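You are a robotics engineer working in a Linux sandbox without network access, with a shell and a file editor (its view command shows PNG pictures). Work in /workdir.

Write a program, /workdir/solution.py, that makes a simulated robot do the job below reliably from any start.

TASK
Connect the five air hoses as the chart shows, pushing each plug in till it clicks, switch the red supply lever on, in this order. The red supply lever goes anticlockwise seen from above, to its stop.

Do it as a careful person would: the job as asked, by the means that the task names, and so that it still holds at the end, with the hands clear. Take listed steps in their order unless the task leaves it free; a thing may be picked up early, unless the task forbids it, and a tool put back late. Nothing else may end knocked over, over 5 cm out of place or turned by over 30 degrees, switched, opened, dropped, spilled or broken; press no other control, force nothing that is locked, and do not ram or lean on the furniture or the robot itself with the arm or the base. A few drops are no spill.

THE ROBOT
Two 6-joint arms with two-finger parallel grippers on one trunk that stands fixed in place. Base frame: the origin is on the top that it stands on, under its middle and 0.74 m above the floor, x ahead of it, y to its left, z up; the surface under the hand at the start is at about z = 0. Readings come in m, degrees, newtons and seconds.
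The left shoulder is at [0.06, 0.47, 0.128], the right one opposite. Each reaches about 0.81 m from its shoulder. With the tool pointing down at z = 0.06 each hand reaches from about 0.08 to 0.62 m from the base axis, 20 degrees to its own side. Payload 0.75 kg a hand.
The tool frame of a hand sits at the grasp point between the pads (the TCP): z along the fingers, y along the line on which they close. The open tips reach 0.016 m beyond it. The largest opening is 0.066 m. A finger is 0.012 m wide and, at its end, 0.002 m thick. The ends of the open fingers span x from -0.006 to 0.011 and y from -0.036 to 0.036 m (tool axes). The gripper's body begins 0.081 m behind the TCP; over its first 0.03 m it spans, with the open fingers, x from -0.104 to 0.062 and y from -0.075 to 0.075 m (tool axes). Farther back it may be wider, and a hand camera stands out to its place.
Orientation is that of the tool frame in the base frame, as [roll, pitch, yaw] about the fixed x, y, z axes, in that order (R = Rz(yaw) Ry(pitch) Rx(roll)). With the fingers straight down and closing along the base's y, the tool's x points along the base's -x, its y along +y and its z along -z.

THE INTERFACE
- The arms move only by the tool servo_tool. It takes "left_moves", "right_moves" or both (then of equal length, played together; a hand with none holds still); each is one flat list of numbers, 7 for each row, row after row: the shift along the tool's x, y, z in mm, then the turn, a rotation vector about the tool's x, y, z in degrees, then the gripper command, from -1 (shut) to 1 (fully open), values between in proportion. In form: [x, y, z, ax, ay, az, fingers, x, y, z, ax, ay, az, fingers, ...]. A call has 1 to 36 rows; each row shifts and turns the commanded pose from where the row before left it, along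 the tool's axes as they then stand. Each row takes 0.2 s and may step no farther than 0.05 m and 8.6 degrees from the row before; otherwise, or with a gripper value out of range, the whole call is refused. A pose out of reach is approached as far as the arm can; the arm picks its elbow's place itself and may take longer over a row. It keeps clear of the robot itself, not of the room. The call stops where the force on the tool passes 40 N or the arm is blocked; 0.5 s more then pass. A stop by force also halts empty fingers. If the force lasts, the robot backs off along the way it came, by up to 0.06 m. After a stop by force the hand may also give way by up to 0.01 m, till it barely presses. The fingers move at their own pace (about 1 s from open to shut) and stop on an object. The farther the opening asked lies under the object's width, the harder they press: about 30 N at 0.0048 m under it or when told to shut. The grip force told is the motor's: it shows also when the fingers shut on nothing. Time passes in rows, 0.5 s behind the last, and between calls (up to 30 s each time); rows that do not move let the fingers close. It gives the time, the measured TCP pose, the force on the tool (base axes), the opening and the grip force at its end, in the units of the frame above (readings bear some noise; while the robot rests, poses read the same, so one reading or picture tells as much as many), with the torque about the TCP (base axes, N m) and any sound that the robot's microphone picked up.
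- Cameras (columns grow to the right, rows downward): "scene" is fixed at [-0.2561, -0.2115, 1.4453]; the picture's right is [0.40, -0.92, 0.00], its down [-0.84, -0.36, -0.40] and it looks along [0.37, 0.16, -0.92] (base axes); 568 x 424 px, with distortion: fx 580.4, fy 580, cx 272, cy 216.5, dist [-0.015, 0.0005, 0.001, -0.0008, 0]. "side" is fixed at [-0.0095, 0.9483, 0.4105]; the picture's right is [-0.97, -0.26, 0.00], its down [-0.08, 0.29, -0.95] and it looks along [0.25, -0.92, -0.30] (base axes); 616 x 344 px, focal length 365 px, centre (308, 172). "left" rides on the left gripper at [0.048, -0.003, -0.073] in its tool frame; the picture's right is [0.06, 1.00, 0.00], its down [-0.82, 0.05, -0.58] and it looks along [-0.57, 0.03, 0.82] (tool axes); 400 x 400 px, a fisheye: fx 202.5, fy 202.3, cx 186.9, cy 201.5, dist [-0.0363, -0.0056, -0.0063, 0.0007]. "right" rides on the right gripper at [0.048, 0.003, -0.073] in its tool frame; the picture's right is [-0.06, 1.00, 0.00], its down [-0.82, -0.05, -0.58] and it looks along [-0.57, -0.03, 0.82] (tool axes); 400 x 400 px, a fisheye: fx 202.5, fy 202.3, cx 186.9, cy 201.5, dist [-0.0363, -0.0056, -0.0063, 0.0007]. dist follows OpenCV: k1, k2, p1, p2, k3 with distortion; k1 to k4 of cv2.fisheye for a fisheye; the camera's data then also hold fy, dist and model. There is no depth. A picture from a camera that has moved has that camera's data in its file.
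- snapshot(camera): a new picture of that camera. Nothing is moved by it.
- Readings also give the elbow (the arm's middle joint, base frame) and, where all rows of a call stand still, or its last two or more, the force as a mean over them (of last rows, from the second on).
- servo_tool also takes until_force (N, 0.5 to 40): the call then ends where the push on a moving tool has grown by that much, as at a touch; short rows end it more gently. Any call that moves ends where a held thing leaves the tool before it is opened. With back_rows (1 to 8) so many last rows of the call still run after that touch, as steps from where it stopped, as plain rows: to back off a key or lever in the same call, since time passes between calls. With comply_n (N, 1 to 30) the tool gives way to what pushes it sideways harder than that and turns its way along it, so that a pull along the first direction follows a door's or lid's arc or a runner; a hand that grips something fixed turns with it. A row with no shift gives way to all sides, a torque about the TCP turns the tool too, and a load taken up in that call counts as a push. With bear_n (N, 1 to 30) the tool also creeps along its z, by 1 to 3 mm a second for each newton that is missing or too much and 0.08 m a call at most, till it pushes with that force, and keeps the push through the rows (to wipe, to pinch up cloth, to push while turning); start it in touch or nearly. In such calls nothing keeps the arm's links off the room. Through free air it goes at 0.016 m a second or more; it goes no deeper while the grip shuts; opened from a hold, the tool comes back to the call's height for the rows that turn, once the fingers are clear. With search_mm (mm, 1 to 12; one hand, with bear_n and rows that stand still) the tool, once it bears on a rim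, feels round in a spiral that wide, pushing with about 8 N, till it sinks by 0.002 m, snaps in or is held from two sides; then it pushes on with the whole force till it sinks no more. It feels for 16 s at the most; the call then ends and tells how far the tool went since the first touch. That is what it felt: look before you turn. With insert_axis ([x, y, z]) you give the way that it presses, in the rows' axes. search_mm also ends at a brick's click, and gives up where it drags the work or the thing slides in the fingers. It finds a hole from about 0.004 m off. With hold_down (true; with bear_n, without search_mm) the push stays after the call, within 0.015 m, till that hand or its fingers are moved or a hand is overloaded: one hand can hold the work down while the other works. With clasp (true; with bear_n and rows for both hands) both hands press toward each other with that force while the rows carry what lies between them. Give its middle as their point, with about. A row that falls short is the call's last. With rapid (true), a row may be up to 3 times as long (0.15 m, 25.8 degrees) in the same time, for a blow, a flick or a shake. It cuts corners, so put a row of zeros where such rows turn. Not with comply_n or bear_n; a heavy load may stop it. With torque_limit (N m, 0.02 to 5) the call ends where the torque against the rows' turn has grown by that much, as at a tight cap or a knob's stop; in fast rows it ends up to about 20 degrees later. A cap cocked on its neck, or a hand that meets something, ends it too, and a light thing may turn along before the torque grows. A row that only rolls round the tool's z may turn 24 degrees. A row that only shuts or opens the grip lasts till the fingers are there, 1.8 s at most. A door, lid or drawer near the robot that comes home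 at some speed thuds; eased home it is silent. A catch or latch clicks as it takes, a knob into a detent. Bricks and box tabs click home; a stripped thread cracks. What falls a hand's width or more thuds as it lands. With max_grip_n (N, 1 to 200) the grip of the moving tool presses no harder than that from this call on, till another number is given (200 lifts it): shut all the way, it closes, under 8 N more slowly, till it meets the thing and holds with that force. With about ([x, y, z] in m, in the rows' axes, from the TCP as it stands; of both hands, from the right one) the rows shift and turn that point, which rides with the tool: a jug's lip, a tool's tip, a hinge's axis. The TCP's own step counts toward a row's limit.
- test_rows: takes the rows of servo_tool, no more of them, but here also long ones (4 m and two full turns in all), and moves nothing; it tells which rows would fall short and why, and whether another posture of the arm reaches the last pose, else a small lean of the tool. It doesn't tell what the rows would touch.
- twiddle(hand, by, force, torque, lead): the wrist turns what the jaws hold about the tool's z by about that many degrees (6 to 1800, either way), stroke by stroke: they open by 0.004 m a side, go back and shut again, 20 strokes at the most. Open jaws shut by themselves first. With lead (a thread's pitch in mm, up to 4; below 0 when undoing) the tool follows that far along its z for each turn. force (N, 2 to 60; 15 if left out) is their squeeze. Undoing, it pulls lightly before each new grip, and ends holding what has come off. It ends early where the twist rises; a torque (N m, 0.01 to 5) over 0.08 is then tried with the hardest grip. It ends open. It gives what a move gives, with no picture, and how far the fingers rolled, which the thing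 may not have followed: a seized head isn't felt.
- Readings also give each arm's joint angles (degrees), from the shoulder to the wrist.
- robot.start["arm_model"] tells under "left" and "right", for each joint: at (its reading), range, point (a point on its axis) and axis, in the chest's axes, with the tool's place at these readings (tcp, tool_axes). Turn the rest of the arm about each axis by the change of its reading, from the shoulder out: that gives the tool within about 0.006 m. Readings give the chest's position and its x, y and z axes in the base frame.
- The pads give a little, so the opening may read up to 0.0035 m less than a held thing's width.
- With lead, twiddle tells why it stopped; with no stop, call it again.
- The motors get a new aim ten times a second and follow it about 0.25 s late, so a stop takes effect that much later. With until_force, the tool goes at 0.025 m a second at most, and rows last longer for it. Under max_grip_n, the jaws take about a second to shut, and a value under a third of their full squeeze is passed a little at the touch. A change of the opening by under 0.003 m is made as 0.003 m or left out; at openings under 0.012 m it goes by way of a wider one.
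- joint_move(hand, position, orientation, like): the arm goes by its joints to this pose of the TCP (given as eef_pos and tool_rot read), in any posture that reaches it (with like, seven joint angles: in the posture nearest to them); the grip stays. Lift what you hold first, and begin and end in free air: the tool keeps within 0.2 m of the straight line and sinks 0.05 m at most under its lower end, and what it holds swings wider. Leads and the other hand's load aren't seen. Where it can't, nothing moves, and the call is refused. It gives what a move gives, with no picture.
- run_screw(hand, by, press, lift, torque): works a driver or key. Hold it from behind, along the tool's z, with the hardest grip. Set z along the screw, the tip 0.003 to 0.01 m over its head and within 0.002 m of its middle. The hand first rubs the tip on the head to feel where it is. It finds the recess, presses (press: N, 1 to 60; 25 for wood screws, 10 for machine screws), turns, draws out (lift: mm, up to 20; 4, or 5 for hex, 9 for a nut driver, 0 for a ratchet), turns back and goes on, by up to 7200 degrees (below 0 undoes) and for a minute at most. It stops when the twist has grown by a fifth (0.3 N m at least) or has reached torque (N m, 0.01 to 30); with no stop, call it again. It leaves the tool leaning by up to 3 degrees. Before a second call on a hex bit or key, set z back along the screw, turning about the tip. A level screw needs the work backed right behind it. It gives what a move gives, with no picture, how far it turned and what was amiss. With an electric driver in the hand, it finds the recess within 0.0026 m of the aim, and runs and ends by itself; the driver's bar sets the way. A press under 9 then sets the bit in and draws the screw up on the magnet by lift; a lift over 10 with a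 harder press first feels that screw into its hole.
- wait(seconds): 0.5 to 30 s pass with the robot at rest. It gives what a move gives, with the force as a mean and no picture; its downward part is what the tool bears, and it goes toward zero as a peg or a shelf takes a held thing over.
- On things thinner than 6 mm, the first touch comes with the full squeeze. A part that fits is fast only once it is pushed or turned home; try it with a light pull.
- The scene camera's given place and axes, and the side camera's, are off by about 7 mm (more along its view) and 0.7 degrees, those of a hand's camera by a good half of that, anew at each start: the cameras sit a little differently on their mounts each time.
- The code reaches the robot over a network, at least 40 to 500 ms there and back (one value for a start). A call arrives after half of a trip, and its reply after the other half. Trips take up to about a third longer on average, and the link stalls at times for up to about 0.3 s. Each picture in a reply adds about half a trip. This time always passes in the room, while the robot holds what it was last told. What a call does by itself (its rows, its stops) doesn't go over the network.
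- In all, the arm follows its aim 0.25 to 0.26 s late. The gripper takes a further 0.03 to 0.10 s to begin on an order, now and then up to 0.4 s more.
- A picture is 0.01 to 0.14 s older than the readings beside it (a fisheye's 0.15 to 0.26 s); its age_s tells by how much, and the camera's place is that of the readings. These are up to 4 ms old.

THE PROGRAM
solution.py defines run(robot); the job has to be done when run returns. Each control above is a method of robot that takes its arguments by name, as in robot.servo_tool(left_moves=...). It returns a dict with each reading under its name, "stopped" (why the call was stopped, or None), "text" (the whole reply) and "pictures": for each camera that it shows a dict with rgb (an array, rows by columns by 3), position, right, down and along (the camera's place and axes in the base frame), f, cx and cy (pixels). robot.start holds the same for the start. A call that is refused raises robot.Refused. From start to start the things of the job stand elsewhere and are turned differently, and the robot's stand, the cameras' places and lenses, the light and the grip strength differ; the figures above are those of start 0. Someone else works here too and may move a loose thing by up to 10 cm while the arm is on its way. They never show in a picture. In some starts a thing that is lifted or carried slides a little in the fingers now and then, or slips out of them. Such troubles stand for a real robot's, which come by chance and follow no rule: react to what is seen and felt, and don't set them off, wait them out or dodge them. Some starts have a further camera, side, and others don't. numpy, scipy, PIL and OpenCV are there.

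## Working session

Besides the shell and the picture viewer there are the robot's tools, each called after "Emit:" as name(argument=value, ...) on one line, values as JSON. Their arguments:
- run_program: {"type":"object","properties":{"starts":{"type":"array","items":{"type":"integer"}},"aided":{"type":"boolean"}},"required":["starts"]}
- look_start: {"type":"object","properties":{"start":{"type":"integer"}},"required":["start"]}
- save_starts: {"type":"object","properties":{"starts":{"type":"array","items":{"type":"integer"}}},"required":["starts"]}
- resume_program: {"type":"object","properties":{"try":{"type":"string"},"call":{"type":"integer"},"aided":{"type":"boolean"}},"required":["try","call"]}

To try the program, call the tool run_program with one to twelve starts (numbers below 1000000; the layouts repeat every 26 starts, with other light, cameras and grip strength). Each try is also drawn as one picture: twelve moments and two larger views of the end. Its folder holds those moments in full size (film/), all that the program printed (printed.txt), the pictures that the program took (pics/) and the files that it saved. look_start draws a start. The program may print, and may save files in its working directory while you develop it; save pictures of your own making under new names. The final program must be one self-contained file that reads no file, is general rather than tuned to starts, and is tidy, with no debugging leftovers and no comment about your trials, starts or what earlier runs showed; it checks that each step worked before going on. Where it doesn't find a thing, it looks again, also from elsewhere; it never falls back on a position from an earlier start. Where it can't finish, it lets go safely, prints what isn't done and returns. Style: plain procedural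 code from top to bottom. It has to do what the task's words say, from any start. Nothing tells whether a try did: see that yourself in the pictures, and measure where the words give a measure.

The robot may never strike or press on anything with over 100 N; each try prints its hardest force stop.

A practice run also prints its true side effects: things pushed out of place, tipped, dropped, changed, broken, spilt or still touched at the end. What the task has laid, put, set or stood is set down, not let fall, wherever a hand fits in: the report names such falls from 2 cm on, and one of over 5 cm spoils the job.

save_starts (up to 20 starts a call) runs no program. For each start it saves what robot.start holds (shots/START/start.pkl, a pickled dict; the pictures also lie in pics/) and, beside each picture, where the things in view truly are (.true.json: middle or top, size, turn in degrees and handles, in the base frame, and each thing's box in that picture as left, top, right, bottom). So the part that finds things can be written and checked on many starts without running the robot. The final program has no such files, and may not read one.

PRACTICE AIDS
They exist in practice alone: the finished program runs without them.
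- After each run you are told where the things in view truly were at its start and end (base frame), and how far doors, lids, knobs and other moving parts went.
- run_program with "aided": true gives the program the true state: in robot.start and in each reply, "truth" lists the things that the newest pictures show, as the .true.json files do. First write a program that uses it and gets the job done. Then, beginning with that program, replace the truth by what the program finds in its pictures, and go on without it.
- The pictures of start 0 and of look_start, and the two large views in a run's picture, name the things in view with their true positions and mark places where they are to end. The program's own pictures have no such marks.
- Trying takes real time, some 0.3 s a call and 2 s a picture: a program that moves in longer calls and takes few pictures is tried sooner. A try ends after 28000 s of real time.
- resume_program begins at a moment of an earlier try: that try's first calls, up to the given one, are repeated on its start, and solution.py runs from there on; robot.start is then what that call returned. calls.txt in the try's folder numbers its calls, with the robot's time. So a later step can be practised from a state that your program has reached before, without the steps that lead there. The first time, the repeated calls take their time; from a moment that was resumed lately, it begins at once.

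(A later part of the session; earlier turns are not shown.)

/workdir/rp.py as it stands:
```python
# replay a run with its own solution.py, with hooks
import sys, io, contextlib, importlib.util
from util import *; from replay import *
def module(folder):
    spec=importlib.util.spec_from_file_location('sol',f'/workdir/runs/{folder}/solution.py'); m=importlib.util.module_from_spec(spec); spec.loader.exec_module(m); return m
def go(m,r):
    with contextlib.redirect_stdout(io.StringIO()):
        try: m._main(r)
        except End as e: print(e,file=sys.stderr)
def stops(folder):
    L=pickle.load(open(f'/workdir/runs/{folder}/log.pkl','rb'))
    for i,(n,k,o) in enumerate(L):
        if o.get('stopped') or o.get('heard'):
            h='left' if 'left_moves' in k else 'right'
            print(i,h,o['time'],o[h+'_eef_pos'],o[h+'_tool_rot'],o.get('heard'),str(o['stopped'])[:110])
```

```bash
cd /workdir; ls; ls src; wc -l src/*; cat src/20_vision.py
```

```text
R.pkl
ba.py
build.py
cal.pkl
cam.py
core.py
dev.py
devhelp.py
drag.pkl
drag2.pkl
drag3.pkl
e.py
e1.py
e2.py
e3.py
e4.py
e5.py
e6.py
e7.py
ed.py
edge.py
edge2.py
exp.py
exp7.py
exp_resume.py
final_030.py
h1.txt
h2.txt
harvest.py
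held.pkl
held2.pkl
j0.pkl
j12.pkl
j3.pkl
j5.pkl
kin.py
lib0.py
looks
m1.pkl
o1.txt
o2.txt
obs.pkl
pics
pics.py
plan2.py
plan_at.py
psim.py
replay.py
rp.py
runs
sets
sheet.py
shots
solution.py
src
src_016
src_020
src_021
src_021b
src_022
src_023b
src_025
src_026
src_027
src_028
src_029
src_030
src_old
start0
state.py
state2.py
states
story.py
summ.py
t1.py
t10.py
t11.py
t12.py
t13.py
t14.py
t15.py
t16.py
t17.py
t18.py
t19.py
t2.py
t20.py
t21.py
t22.py
t23.py
t24.py
t25.py
t26.py
t27.py
t28.py
t3.py
t30.py
t31.py
t32.py
t4.py
t40.py
t41.py
t42.py
t43.py
t5.py
t50.py
t51.py
t52.py
t53.py
t54.py
t55.py
t56.py
t57.py
t58.py
t59.py
t6.py
t60.py
t61.py
t62.py
t63.py
t64.py
t65.py
t66.py
t67.py
t68.py
t69.py
t7.py
t70.py
t8.py
t80.py
t81.py
t82.py
t9.py
util.py
v
weak.pkl
10_head.py
20_vision.py
30_calib.py
40_plan.py
50_act.py
60_lever.py
70_main.py
   359 src/10_head.py
   436 src/20_vision.py
   159 src/30_calib.py
   486 src/40_plan.py
   552 src/50_act.py
    63 src/60_lever.py
    43 src/70_main.py
  2098 total


# ---------------------------------------------------------------- seeing

def balanced(rgb):
    """The picture divided by the colour of the grey bench, which fills most of it."""
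    pixels = rgb[::3, ::3].reshape(-1, 3).astype(np.float32)
    top = pixels.max(1)
    grey = pixels[(top - pixels.min(1) < 0.22 * top) & (top > 0.55 * np.percentile(top, 88))]
    return rgb.astype(np.float32) / np.median(grey if len(grey) else pixels + 1, 0)


def colour_maps(image, reach):
    """For each hose colour, how much of every pixel has it. Black is told from what lies within reach px."""
    hue, saturation, value = cv2.split(cv2.cvtColor(cv2.GaussianBlur(image, (0, 0), 0.5), cv2.COLOR_RGB2HSV))
    strength = saturation * value / (value + 0.1)
    maps = {name: np.clip((strength / full - 0.15) / 0.7, 0, 1) * (np.abs(wrapped(hue - tint)) < 24)
            * np.clip((value - 0.25) / 0.15, 0, 1) for name, (tint, full) in TINTS.items()}
    size = 2 * int(reach) + 1
    around = cv2.morphologyEx(cv2.GaussianBlur(np.minimum(value, 1.1), (0, 0), 1.5), cv2.MORPH_CLOSE,
                              cv2.getStructuringElement(cv2.MORPH_ELLIPSE, (size, size)))
    maps['black'] = (np.clip((0.68 - value / np.sqrt(np.maximum(around, 0.05))) / 0.26, 0, 1) * (around > 0.45)
                     * np.clip((0.4 - strength) / 0.12, 0, 1))
    return maps


def peaks(score, least, apart):
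    """Places of the local maxima of a map, the highest first."""
    found, score = [], score.copy()
    while len(found) < 12:
        _, top, _, (column, row) = cv2.minMaxLoc(score)
        if top < least:
            break
        found.append((row, column))
        cv2.circle(score, (column, row), int(apart), -1.0, -1)
    return found


def plane_grid(origin, first, second, first_span, second_span, step):
    a, b = np.meshgrid(np.arange(*first_span, step), np.arange(*second_span, step), indexing='ij')
    return origin + a[..., None] * np.asarray(first) + b[..., None] * np.asarray(second)


def bench_grid(height, step):
    return plane_grid([*BENCH_CORNER, height], [1, 0, 0], [0, 1, 0], (0, 0.8), (0, 1.4), step)


def find_main_valve(cam):
    """A rough rail pose (x, y, heading) from the big blue block, or None."""
    low, high = np.array(MAIN_VALVE)
    grid = bench_grid(high[2] - 0.012, 0.002)
    blue = (sample(cam, colour_maps(cam['image'], 3)['blue'], grid) > 0.5).astype(np.uint8)
    blue = cv2.morphologyEx(cv2.morphologyEx(blue, cv2.MORPH_OPEN, np.ones((5, 5))), cv2.MORPH_CLOSE, np.ones((9, 9)))
    count, labels, stats, _ = cv2.connectedComponentsWithStats(blue)
    if count < 2:
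        return None
    points = grid[labels == 1 + stats[1:, 4].argmax()][:, :2]
    middle, sides, angle = cv2.minAreaRect(points.astype(np.float32))
    yaw = (angle + (90 if sides[0] > sides[1] else 0) + 90) % 180 - 90
    if not 0.85 < max(sides) / (high[1] - low[1]) < 1.35 or not 0.04 < min(sides) < 0.13:
        return None
    return np.r_[middle - (attitude(yaw) @ (low + high) / 2)[:2], yaw]


def read_chart(cam, rail):
    """Which two ports each colour joins on the chart, or None where the picture does not tell.

    The chart draws the ports as a row of dots, spaced like those on the rail, with a wire hanging from each.
    """
    step, axes = 0.00125, attitude(rail[2], 0, CHART_SLOPE)
    foot = from_rail(rail, [CHART_FOOT_X, 0, 0])
    grid = plane_grid(foot, -axes[:, 0], -axes[:, 1], (-0.38, -0.04), (-0.2, 0.6), step)
    sheet = sample(cam, cam['image'], grid)
    paper = cv2.blur(cv2.morphologyEx(cv2.blur(sheet, (3, 3)), cv2.MORPH_CLOSE, np.ones((15, 15))), (15, 15))
    inks = colour_maps(sheet / (paper + 0.01), 7)
    upright = np.tile(np.float32([-1.5] + [0] * 5 + [1] * 3 + [0] * 5 + [-1.5]), (11, 1)) / 33
    wires = np.array([cv2.dilate(cv2.filter2D(inks[colour], -1, upright), np.ones((3, 3))) for colour in COLOURS])
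    wires[-1] = np.minimum(wires[-1], 0.4) - wires[:-1].max(0)
    any_wire, fits = np.sqrt(np.clip(wires.max(0), 0, 1)), []
    for scale, slant in product(np.arange(0.5, 0.72, 0.008), np.arange(-0.12, 0.121, 0.02)):
        dots = np.round(np.outer(PORT_Y[0] - np.array(PORT_Y), [slant, 1]) * scale / step).astype(int) + [40, 0]
        score = sum(any_wire[row:row + len(grid) - 80, column:column + 310] for row, column in dots)
        fits.append((score.max(), dots + np.unravel_index(score.argmax(), score.shape)))
    rows, columns = max(fits, key=lambda fit: fit[0])[1].T
    seen = wires[:, rows, columns]
    wiring = {colour: tuple(np.flatnonzero(seen.argmax(0) == i).tolist()) for i, colour in enumerate(COLOURS)}
    read_chart.note = (seen.max(0).min(), np.sort(seen, 0)[-2].max(), rows[0], columns[0], columns[-1] - columns[0], rows[-1] - rows[0])  #dev
    return wiring if seen.max(0).min() > 0.08 and all(len(ports) == 2 for ports in wiring.values()) else None


def find_bores(cam, rail, around, sideways, upright):
    """Dark bores in blue collars on the ports' plane near a point: (place, pixel, score), best first."""
    step, edge = 0.0004, 16
    spans = [(-half - edge * step, half + (edge + 0.5) * step) for half in (upright, sideways)]
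    grid = plane_grid(around, [0, 0, 1], heading(rail[2] + 90), *spans, step)
    face = sample(cam, cam['image'], grid)
    radius = (np.hypot(*np.mgrid[-edge:edge + 1, -edge:edge + 1]) * step).astype(np.float32)
    pattern, within = np.clip((radius - 0.0023) / 0.0014, 0, 1), (radius < 0.006).astype(np.float32)
    blueness = face[..., 2] - face[..., 0]
    score = sum(np.nan_to_num(cv2.matchTemplate(layer, pattern, cv2.TM_CCOEFF_NORMED, mask=within), 0, 0, 0, 0)
                for layer in (blueness, face[..., 2])) / 2
    collar = cv2.matchTemplate(blueness, pattern * within / (pattern * within).sum(), cv2.TM_CCORR)
    score = (score * (collar > 0.15)).astype(np.float32)
    found = []
    for row, column in peaks(score, 0.58, 0.012 / step):
        window = np.s_[max(row - 3, 0):row + 4, max(column - 3, 0):column + 4]
        weight = np.maximum(score[window] - 0.85 * score[row, column], 0)[..., None]
        place = (grid[edge:-edge, edge:-edge][window] * weight).sum((0, 1)) / weight.sum()
        found.append((place, project(cam, place), score[row, column]))
    return found


def learn_fingers(arm, cams):
    """The open fingers are what stays dark in all pictures; their corners locate the camera."""
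    light = np.percentile([cv2.GaussianBlur(cam['image'].max(2), (0, 0), 0.6) for cam in cams], 85, axis=0)
    light = light.astype(np.float32)
    arm.fingers = cv2.dilate((light < 0.6).astype(np.uint8), np.ones((5, 5))) > 0
    on_tool = placed_camera(arm, cams[0], np.zeros(3), np.eye(3), np.zeros(12))
    arm.corner_pixels = []
    for side, (u, v) in zip((-1, 1), project(on_tool, FINGER_CORNERS).astype(int)):
        patch = cv2.resize(light[v - 28:v + 28, u - 28:u + 28], None, fx=4, fy=4)
        dark = patch < (np.percentile(patch, 4) + np.percentile(patch, 70)) / 2
        labels = cv2.connectedComponents(cv2.morphologyEx(dark.astype(np.uint8), cv2.MORPH_OPEN, np.ones((3, 3))))[1]
        rows, columns = np.nonzero(labels == 1 + np.bincount(labels[-1], minlength=2)[1:].argmax())
        corner = (rows + 0.8 * side * columns).argmin()
        arm.corner_pixels.append((np.array([columns[corner], rows[corner]]) + 0.5) / 4 - 0.5 + [u - 28, v - 28])


def free_view(job, cam):
    """Which pixels can show the open bench: not the fingers, the rail, seated plugs or the robot."""
    hidden = job.arms[cam['hand']].fingers.astype(np.uint8)
    hidden[:4] = hidden[:, :4] = hidden[:, -4:] = 1
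    solids = [from_rail(job.rail, corners(((low[0], y, low[2]), (high[0], min(y + 0.05, high[1]), high[2]))))
              for low, high in RAIL_BOXES for y in np.arange(low[1], high[1], 0.05)]
    seated_plug = corners(((-0.032, -0.012, -0.01), (0, 0.012, 0.01))) @ attitude(job.rail[2]).T
    solids += [port_place(job.rail, port) + seated_plug for port in job.seated]
    for (x, y), radius, top in robot_posts(job):
        solids.append(np.vstack([ring(z, radius)[:, [1, 2, 0]] for z in (0, top)]) + [x, y, 0])
    for solid in solids:
        if (unit(solid - cam['position']) @ cam['along']).min() > 0.1:
            cv2.fillConvexPoly(hidden, np.round(outline(cam, solid)).astype(np.int32), 1)
    return (hidden == 0).astype(np.float32)


def robot_posts(job):
    """The robot's own feet as upright cylinders: (middle, radius, top)."""
    posts = [((0.0, 0.0), 0.040, 0.035), ((0.0, 0.0), 0.028, 0.09), ((-0.015, 0.0), 0.02, 0.3)]
    for arm in job.arms.values():
        posts += [(arm.shoulder[:2], 0.100, 0.012), (arm.shoulder[:2], 0.065, 0.16),
                  (arm.shoulder[:2] - [0.08, 0], 0.065, 0.09)]
    return posts


def plug_edges(cam, place, axes):
    """Points on the edges of a plug that the camera sees, their normals in the picture, and which edge has which."""
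    eye = (cam['position'] - place) @ axes
    rear, front = ring(-BODY_HALF, BODY_RADIUS, 6), ring(BODY_HALF, BODY_RADIUS, 6)
    facing = ring(0, 1, 6, 30) @ eye > 0.866 * BODY_RADIUS
    lines = [(rear[i], front[i]) for i in range(6) if facing[i] or facing[i - 1]]
    lines += [(front[i], front[(i + 1) % 6]) for i in range(6) if facing[i]]
    lines += [(rear[i], rear[(i + 1) % 6]) for i in range(6) if facing[i] or eye[0] < -BODY_HALF]
    on_body = len(lines)

    def rim(x, radius, angle):
        return ring(x, radius, 1, bearing(eye[1:]) + angle)[0]

    lines += [(rim(-BODY_HALF, 0.0045, a), rim(COLLAR_END, 0.004, a)) for a in (-95, 95)]
    lines += [(rim(-BODY_HALF, 0.0045, a), rim(-BODY_HALF, 0.0045, a + 45)) for a in (-45, 0)]
    lines += [(rim(COLLAR_END, 0.0027, -40), rim(COLLAR_END, 0.0027, 40))]
    on_collar = len(lines)
    lines += [(rim(BODY_HALF, STEM_RADIUS, a), rim(STEM_TIP - 0.001, STEM_RADIUS, a)) for a in (-90, 90)]
    lines += [(rim(STEM_TIP, 0.0026, -35), rim(STEM_TIP, 0.0026, 35))]
    counts = [int(np.linalg.norm(b - a) / 0.0015) + 2 for a, b in lines]
    points = np.vstack([a + (b - a) * np.linspace(0.12, 0.88, count)[:, None] for (a, b), count in zip(lines, counts)])
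    ways, edge = np.repeat([unit(b - a) for a, b in lines], counts, 0), np.repeat(range(len(lines)), counts)
    pixels = project(cam, place + points @ axes.T)
    collar = np.vstack([ring(-BODY_HALF, COLLAR_RADIUS), ring(COLLAR_END, COLLAR_RADIUS), ring(-0.03, 0.002)])
    clear_of_collar, clear_of_body = (outside(outline(cam, place + solid @ axes.T), pixels) > 1.5
                                      for solid in (collar, np.vstack([rear, front])))
    shown = np.where(edge < on_body, clear_of_collar, (edge < on_collar) | clear_of_body)
    if 'free' in cam:
        shown &= sample(cam, cam['free'], place + points[None] @ axes.T)[0] > 0.5
    along = unit(project(cam, place + (points + 0.001 * ways) @ axes.T) - pixels)
    return points[shown], along[shown, ::-1] * [1, -1], (edge[shown] == np.unique(edge[shown])[:, None]) * 1.0


def edge_score(image, pixels, normals, members, reach):
    """How well edges of the picture run through these pixels, for each set of them."""
    first, second = (cv2.remap(image, (pixels + side * reach * normals).astype(np.float32), None, cv2.INTER_LINEAR)
                     for side in (-1, 1))
    counts = members.sum(1)
    contrast = np.linalg.norm(members @ (first - second), axis=-1) / counts
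    return np.sqrt(contrast + 0.02) @ np.sqrt(counts) / np.sqrt(counts).sum()


def fit_plug(cam, pose_of, trials, shifts, steps, penalty):
    """Fit a plug's edges to a picture: (score, numbers). The first three numbers are the plug's place.

    Every trial is tried at all shifts; the best few are then refined by multiples of steps.
    """
    def edges_at(numbers):
        points, normals, members = plug_edges(cam, *pose_of(numbers))

        def score(trial, moved, reach):
            place, axes = pose_of(trial)
            pixels = project(cam, place + points @ axes.T + moved[:, None])
            return edge_score(cam['soft'], pixels, normals, members, reach) - penalty(trial)

        return score if len(points) > 20 else lambda trial, moved, reach: np.zeros(len(moved))

    starts, fits = [], []
    for trial in trials:
        scores = edges_at(trial)(trial, shifts, 1.5)
        starts.append((scores.max(), np.r_[trial[:3] + shifts[scores.argmax()], trial[3:]]))
    for _, start in sorted(starts, key=lambda pair: -pair[0])[:3]:
        score, count = edges_at(start), len(steps)
        simplex = np.vstack([np.zeros(count), np.eye(count)])
        options = dict(initial_simplex=simplex, xatol=0.1, fatol=2e-4, maxfev=70 * count)
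        result = minimize(lambda by: -score(start + by @ steps, np.zeros((1, 3)), 1.0)[0], simplex[0],
                          method='Nelder-Mead', options=options)
        fits.append((-result.fun, start + result.x @ steps))
    return max(fits, key=lambda pair: pair[0])


def arcs(lengths, bends):
    """Points on arcs that leave the origin along x: a row for each bend (radians a metre)."""
    half = np.outer(bends, lengths) / 2
    return (lengths * np.sinc(half / np.pi))[..., None] * np.stack([np.cos(half), np.sin(half), 0 * half], -1)


def hose_evidence(cam, seen, place, yaw):
    """How clearly a hose leaves a lying plug backward, straight or bent."""
    local = arcs(np.arange(0.005, 0.035, 0.002), np.arange(-30.0, 30.1, 2.5)) - [COLLAR_END, 0, 0.002]
    return max(sample(cam, seen, place + (local + [0, side, 0]) @ attitude(yaw + 180).T).mean(1).max()
               for side in (-0.002, 0, 0.002))


def trace_hose(cam, plug):
    """Follow the hose back from a plug, also under others: records of length, place, heading and what covers it."""
    bends, sides = 20 * np.sinh(np.linspace(-2.4, 2.4, 39)), np.arange(-0.002, 0.0021, 0.001)
    lengths = np.arange(0.002, 0.031, 0.002)
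    ahead = arcs(lengths, bends) + np.outer(sides, [0, 1, 0])[:, None, None]
    counted = np.abs(np.outer(bends, lengths)) < 1.6
    straying = np.abs(bends) / 600 + (bends / 220) ** 2 + np.abs(sides)[:, None] * 20
    place, yaw, trace = plug.place + COLLAR_END * heading(plug.yaw), plug.yaw + 180, []
    own = cam['maps'][plug.colour]
    seen = np.maximum(own, 0.45 * cam['things'])
    for length in np.arange(0.01, HOSE_LENGTH - 0.015, 0.01):
        hanging = (plug.place[2] - LYING_Z) * np.cos(min(length / HANGING_LENGTH, 1) * np.pi / 2) ** 2
        points = np.r_[place[:2], 0.005 + hanging] + ahead @ attitude(yaw).T
        cover = np.array([sample(cam, seen, layer).mean(1, where=counted) for layer in points])
        side, bend = np.unravel_index((cover - straying).argmax(), cover.shape)
        if cover[side, bend] < 0.3 or sample(cam, own, points[side, bend, None]).mean() < 0.06:
            break
        stretch = points[side, bend, None, :5]
        place, yaw = stretch[0, -1], yaw + np.degrees(bends[bend] * 0.01)
        under = [colour for colour in COLOURS
                 if (sample(cam, cam['maps'][colour], stretch) - sample(cam, own, stretch)).max() > 0.45]
        trace.append(Record(colour=plug.colour, length=length, place=place, yaw=yaw + 180, cam=cam, under=under))
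    return trace


def note_colours(job, cam):
    """Add to a hand camera's picture, taken with open fingers, where the open bench shows each colour."""
    cam['free'] = free_view(job, cam)
    maps = colour_maps(cam['image'], 0.024 * cam['f'] / cam['position'][2])
    cam['maps'] = {colour: seen * cam['free'] for colour, seen in maps.items()}
    cam['things'] = np.minimum(sum(cam['maps'].values()), 1)


def hose_offset(job, cam, point):
    """How far a hose lies to the side of where this point of it was taken to be; None where it is not seen."""
    note_colours(job, cam)
    offsets = np.outer(np.arange(-0.025, 0.0251, 0.001), heading(point.yaw + 90))
    stretch = point.place + np.outer(np.arange(-0.006, 0.0061, 0.001), heading(point.yaw))
    seen = sample(cam, cam['maps'][point.colour], stretch + offsets[:, None])
    cover = np.convolve(seen.mean(1), np.ones(5) / 5, 'same')
    best = (cover - 8 * np.linalg.norm(offsets, axis=1)).argmax()
    hose_offset.note = cover[best]  #dev
    return offsets[best] if cover[best] > 0.25 else None


def find_plugs(job, cam, colours=COLOURS):
    """The plugs that lie on the bench in a hand camera's picture, taken with open fingers."""
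    note_colours(job, cam)
    step, height = 0.0015, cam['position'][2]
    span = (-min(1.4 * height, 0.5), min(1.4 * height, 0.5))
    grid = plane_grid([*cam['position'][:2], LYING_Z], [1, 0, 0], [0, 1, 0], span, span, step)
    on_bench = (to_rail(job.rail, grid)[..., 0] < 0.04) & (np.abs(grid[..., 1]) < 0.62) & (grid[..., 0] > -0.085)
    disc = cv2.getStructuringElement(cv2.MORPH_ELLIPSE, (11, 11)).astype(np.float32)
    plugs, every = [], sample(cam, cam['things'], grid)
    for colour in colours:
        seen = cam['maps'][colour]
        plan = (sample(cam, seen, grid) * on_bench).astype(np.float32)
        plan = np.maximum(plan, np.minimum(cv2.dilate(plan, disc[2:-2, 2:-2]), 0.5 * every))
        for spot in peaks(cv2.filter2D(plan, -1, disc / disc.sum()), 0.55, 0.02 / step):
            plug = examine_plug(cam, seen, colour, grid[spot])
            if plug and all(np.linalg.norm(plug.place - other.place) > 0.012 for other in plugs):
                plug.clutter, plug.hose = clutter_round(cam, plug), trace_hose(cam, plug)
                plug.overhung = stem_overhung(cam, plug)
                plugs.append(plug)
    return plugs


def darker_than_bench(cam, place, yaw):
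    """How many times lighter it is just outside a plug's outline than in it, nearly all round. Shadows fade instead."""
    body = np.vstack([ring(x, BODY_RADIUS, 6) for x in (-BODY_HALF, BODY_HALF)])
    border = outline(cam, place + body @ attitude(yaw).T)
    reach = max(1.5, 0.0015 * pixels_per_metre(cam, place))
    pixels = np.round(border.mean(0)).astype(int) + np.mgrid[-40:41, -40:41].reshape(2, -1).T
    pixels = pixels[((pixels >= 0) & (pixels < cam['free'].shape[::-1])).all(1)]
    gap, value = outside(border, pixels), cam['image'][pixels[:, 1], pixels[:, 0]].max(1)
    halo = (gap > reach) & (gap < 2 * reach)
    return np.percentile(value[halo], 25) / (np.percentile(value[gap < 0], 40) + 0.01)


def examine_plug(cam, seen, colour, spot):
    """The plug at a blob of its colour, or None where the blob is something else."""
    box = plane_grid(np.zeros(3), [1, 0, 0], [0, 1, 0], (-0.011, 0.0115), (-0.007, 0.0075), 0.002)
    yaws = sorted(range(0, 360, 10), key=lambda yaw: -sample(cam, seen, spot + box @ attitude(yaw).T).mean()
                  - 0.3 * hose_evidence(cam, seen, spot, yaw))
    shifts = plane_grid(np.zeros(3), [1, 0, 0], [0, 1, 0], (-0.0078, 0.008), (-0.0078, 0.008), 0.0013).reshape(-1, 3)
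    score, numbers = fit_plug(cam, lambda n: (n[:3], attitude(n[3])), [np.r_[spot, yaw] for yaw in yaws[:10]],
                              shifts, np.diag([0.0007, 0.0007, 0, 4.0])[[0, 1, 3]], lambda n: 0)
    place, yaw = numbers[:3], numbers[3]
    behind, before = hose_evidence(cam, seen, place, yaw), hose_evidence(cam, seen, place, yaw + 180)
    body = place + box @ attitude(yaw).T
    visible, filled = sample(cam, cam['free'], place + 1.3 * (body - place)).mean(), sample(cam, seen, body).mean()
    covered = sample(cam, cam['things'], body).mean() - filled
    if score < 0.33 or visible < 0.6 or filled < 0.25 or filled + 0.5 * covered < 0.5:
        return None
    if colour == 'black' and (filled < 0.7 or darker_than_bench(cam, place, yaw) < 1.28):
        return None
    doubt = max(0.3 - abs(behind - before), 0) * 2.5 + max(0.85 - visible, 0) * 2 + max(0.6 - filled, 0) * 2
    return Record(colour=colour, place=place, yaw=wrapped(yaw + (180 if before > behind + 0.2 else 0)), doubt=doubt,
                  dark=2, score=score, filled=filled, behind=behind, before=before,  #dev
                  pixel=project(cam, place), sharpness=pixels_per_metre(cam, place) * filled * visible ** 2,
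                  plain=visible > 0.95 and filled > 0.8 and behind > before + 0.3, close=None, hidden=False)


NEAR_PLUG = plane_grid(np.zeros(3), [1, 0, 0], [0, 1, 0], (-0.03, 0.0305), (-0.04, 0.0405), 0.001)


def clutter_round(cam, plug):
    """What lies on NEAR_PLUG besides the plug itself: hoses count 1, other plugs 5."""
    x, y = NEAR_PLUG[..., 0], NEAR_PLUG[..., 1]
    grid = plug.place + NEAR_PLUG @ attitude(plug.yaw).T
    own = (np.abs(y) < BODY_RADIUS + 0.003) & (x < BODY_HALF + 0.004) | (np.abs(y) < 0.005)
    foreign = sample(cam, cam['things'] - cam['maps'][plug.colour], grid)
    clutter = np.where(own, foreign, sample(cam, cam['things'], grid - [0, 0, 0.004]))
    solid = cv2.morphologyEx((clutter > 0.5).astype(np.uint8), cv2.MORPH_OPEN, np.ones((8, 8)))
    return clutter + 4 * solid


def stem_overhung(cam, plug):
    """Whether another hose lies or hangs where the rising stem could scoop it up."""
    ahead = plane_grid(plug.place, heading(plug.yaw), heading(plug.yaw + 90), (0.0, 0.055), (-0.003, 0.0035), 0.001)
    return sample(cam, cam['things'] - cam['maps'][plug.colour], ahead).mean(1).max() > 0.5


def finger_points(opening, side):
    """Points on one finger's hull, in the tool frame."""
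    return np.array([[0.0025 + front * min(0.0065 + 0.31 * up, 0.024),
                      side * (opening / 2 + outer * min(0.002 + 0.36 * up, 0.017)), FINGER_TIP_Z - up]
                     for up in (0, 0.008, 0.016, 0.026, 0.038, 0.05, 0.075) for front in (-1, 1) for outer in (0, 1)])


def held_axes(numbers):
    """A held plug's axes in the tool frame. Its numbers: place, yaw, the tool's pitch that levels it, roll."""
    return (attitude(numbers[3], 0, -numbers[4]).T * [-1, 1, -1]).T @ attitude(0, numbers[5])


def see_held_plug(arm, cam, held):
    """Bring the plug's pose in the fingers up to date. Tells whether it is there, stem first.

    The picture shows the stem's tip well, but the plug's angles only roughly: small changes of these are ignored.
    A camera whose fits have often been poor is a blurry one, and less is asked of it.
    """
    on_tool, last = placed_camera(arm, cam, np.zeros(3), np.eye(3), arm.errors), held.numbers
    sight = unit(last[:3] - on_tool['position'])
    ways = np.eye(6)
    ways[0, :3], ways[2, :3] = np.cross([0, 1, 0], sight), sight
    shifts = np.array(list(product(np.arange(-12, 12.1, 0.8), (-1, -0.5, 0, 0.5, 1), (-3, 0, 3)))) @ ways[:3, :3] / 1000
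    trials = [np.r_[last[0], 0, last[2], 0, last[4] + change, roll] for change in range(-18, 19, 6)
              for roll in ((0, -12, 12) if arm.width > 0.0157 else (30, -18, 18))]

    def surprise(n):
        return (((n[4] - last[4]) / 10) ** 2 + ((n[2] - last[2]) / 0.004) ** 2) / 100

    score, numbers = fit_plug(on_tool, lambda n: (n[:3], held_axes(n)), trials, shifts,
                              np.diag([0.0005, 0.0003, 0.0015, 1.0, 3.0, 5.0]) @ ways, surprise)
    place, axes = numbers[:3], held_axes(np.r_[numbers[:5], 0])
    body = plane_grid(np.zeros(3), [1, 0, 0], [0, 1, 0], (-0.002, 0.008), (-0.004, 0.0045), 0.002)
    hose = plane_grid(np.zeros(3), [0, 1, 0], [1, 0, 0], (-0.002, 0.0025), (-0.0275, -0.024), 0.001)
    on_body, on_hose = (has_colour(sample(on_tool, cam['image'], place + grid @ axes.T), held.colour, glint).mean()
                        for grid, glint in ((body, 0.95), (hose, 0.5)))
    held.note = 'score %.2f body %.2f hose %.2f' % (score, on_body, on_hose)  #dev
    if score < 0.365 - 0.012 * min(arm.doubts, 3) or on_body < 0.3 or on_hose < 0.2 and not held.stem_first:
        arm.doubts += 1
        return False
    held.stem_first = True
    tip = numbers[:3] + STEM_TIP * axes[:, 0]
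    numbers[3:5] -= np.clip(numbers[3:5] - [0, last[4]], *UNSURE_ANGLES)
    held.numbers = np.r_[tip - STEM_TIP * held_axes(numbers)[:, 0], numbers[3:]]
    return True


def standing_out(job, cam, port):
    """How far the plug in this port stands out beyond its seat, or None where no such plug is there."""
    colour, axes = job.seated[port].colour, attitude(job.rail[2])
    seat = port_place(job.rail, port) + (PORT_DEPTH - STEM_TIP) * axes[:, 0]
    shifts = plane_grid(np.zeros(3), axes[:, 0], axes[:, 1], (-0.013, 0.0031), (-0.004, 0.0041), 0.0008).reshape(-1, 3)
    steps = np.diag([0.0005, 0.0005, 0, 2.0, 6.0])[[0, 1, 3, 4]]
    score, numbers = fit_plug(cam, lambda n: (n[:3], attitude(n[3], n[4])),
                              [np.r_[seat, job.rail[2], roll] for roll in range(0, 60, 12)], shifts, steps, lambda n: 0)
    body = plane_grid(np.zeros(3), [1, 0, 0], [0, 1, 0], (-0.007, 0.0075), (-0.004, 0.0045), 0.002)
    filled = has_colour(sample(cam, cam['image'], numbers[:3] + body @ axes.T), colour, 0.7).mean()
    standing_out.note = 'score %.2f filled %.2f side %.1f' % (score, filled, 1000 * (numbers[:3] - seat) @ axes[:, 1])  #dev
    return (seat - numbers[:3]) @ axes[:, 0] if score > 0.3 and filled > 0.4 else None


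def has_colour(pixels, colour, glint):
    """Which pixels have this colour. Black may glint up to that share of the bench's lightness."""
    hue, saturation, value = cv2.split(cv2.cvtColor(pixels, cv2.COLOR_RGB2HSV))
    if colour == 'black':
        return (value < glint) & (saturation * value < 0.13)
    return (np.abs(wrapped(hue - TINTS[colour][0])) < 24) & (saturation > 0.2)


def tip_in_tool(held):
    return held.numbers[:3] + STEM_TIP * held_axes(held.numbers)[:, 0]


def stem_tip(held):
    place, axes = tool_pose(held.arm)
    return place + axes @ tip_in_tool(held)
```

```bash
cd /workdir; cat state2.py; cat build.py; cat ed.py
```

```text
# job state for a run at a look: calibration from the replay, pictures from the log
from rp import *
import core,os
def state(f,pics,seated):
    p=f'states/{f}.pkl'
    if not os.path.exists(p):
        m=module(f); r=Replay(f)
        def hook(job,last):
            pickle.dump({k:v for k,v in vars(job).items() if k not in('robot','reply','views')},open(p,'wb')); raise End('')
        m.look_round=hook; go(m,r)
    job=core.Record(**pickle.load(open(p,'rb'))); L=log(f); job.seated={q:core.Record(colour=core.seated_end(job,q).colour) for q in seated}
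    job.sightings,job.litter,cams=[],np.zeros(core.bench_grid(0,core.LITTER_STEP).shape[:2]),[]
    for i in pics:
        core.take_readings(job,next(L[k][2] for k in range(i,0,-1) if 'left_eef_pos' in L[k][2]))
        job.robot=core.Record(snapshot=lambda camera:L[i][2]); cams.append(core.snapshot(job,job.arms[L[i][1]['camera']])); core.note_plugs(job,cams[-1])
    core.follow_hoses(job,cams); job.riders=set(); core.note_lines(job)
    job.servers=[[a for a in job.arms.values() if core.seating_lean(job,a,q,10) is not None] for q in range(10)]
    return job,cams
import sys,glob
mode=sys.argv[1]
t=''.join(open(f).read() for f in sorted(glob.glob('/workdir/src/*.py')))
open('/workdir/core.py','w').write(t+'\n\n'+open('/workdir/devhelp.py').read())
for extra in sys.argv[2:]: t+='\n\n'+open(extra).read()
if mode=='dev': t+='\n\n'+open('/workdir/devhelp.py').read()+open('/workdir/dev.py').read()
else: t=''.join(l for l in t.splitlines(True) if not l.rstrip().endswith('#dev'))
open('/workdir/solution.py','w').write(t)
compile(t,'solution.py','exec')
def sub(f,a,b):
    f='/workdir/src/'+f; t=open(f).read(); assert t.count(a)==1,(f,a,t.count(a)); open(f,'w').write(t.replace(a,b))
def between(f,a,b,new):
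    f='/workdir/src/'+f; t=open(f).read(); i=t.index(a); j=t.index(b,i) if b else len(t); open(f,'w').write(t[:i]+new+t[j:])
H,V,C,P,A,LV,M='10_head.py','20_vision.py','30_calib.py','40_plan.py','50_act.py','60_lever.py','70_main.py'
```

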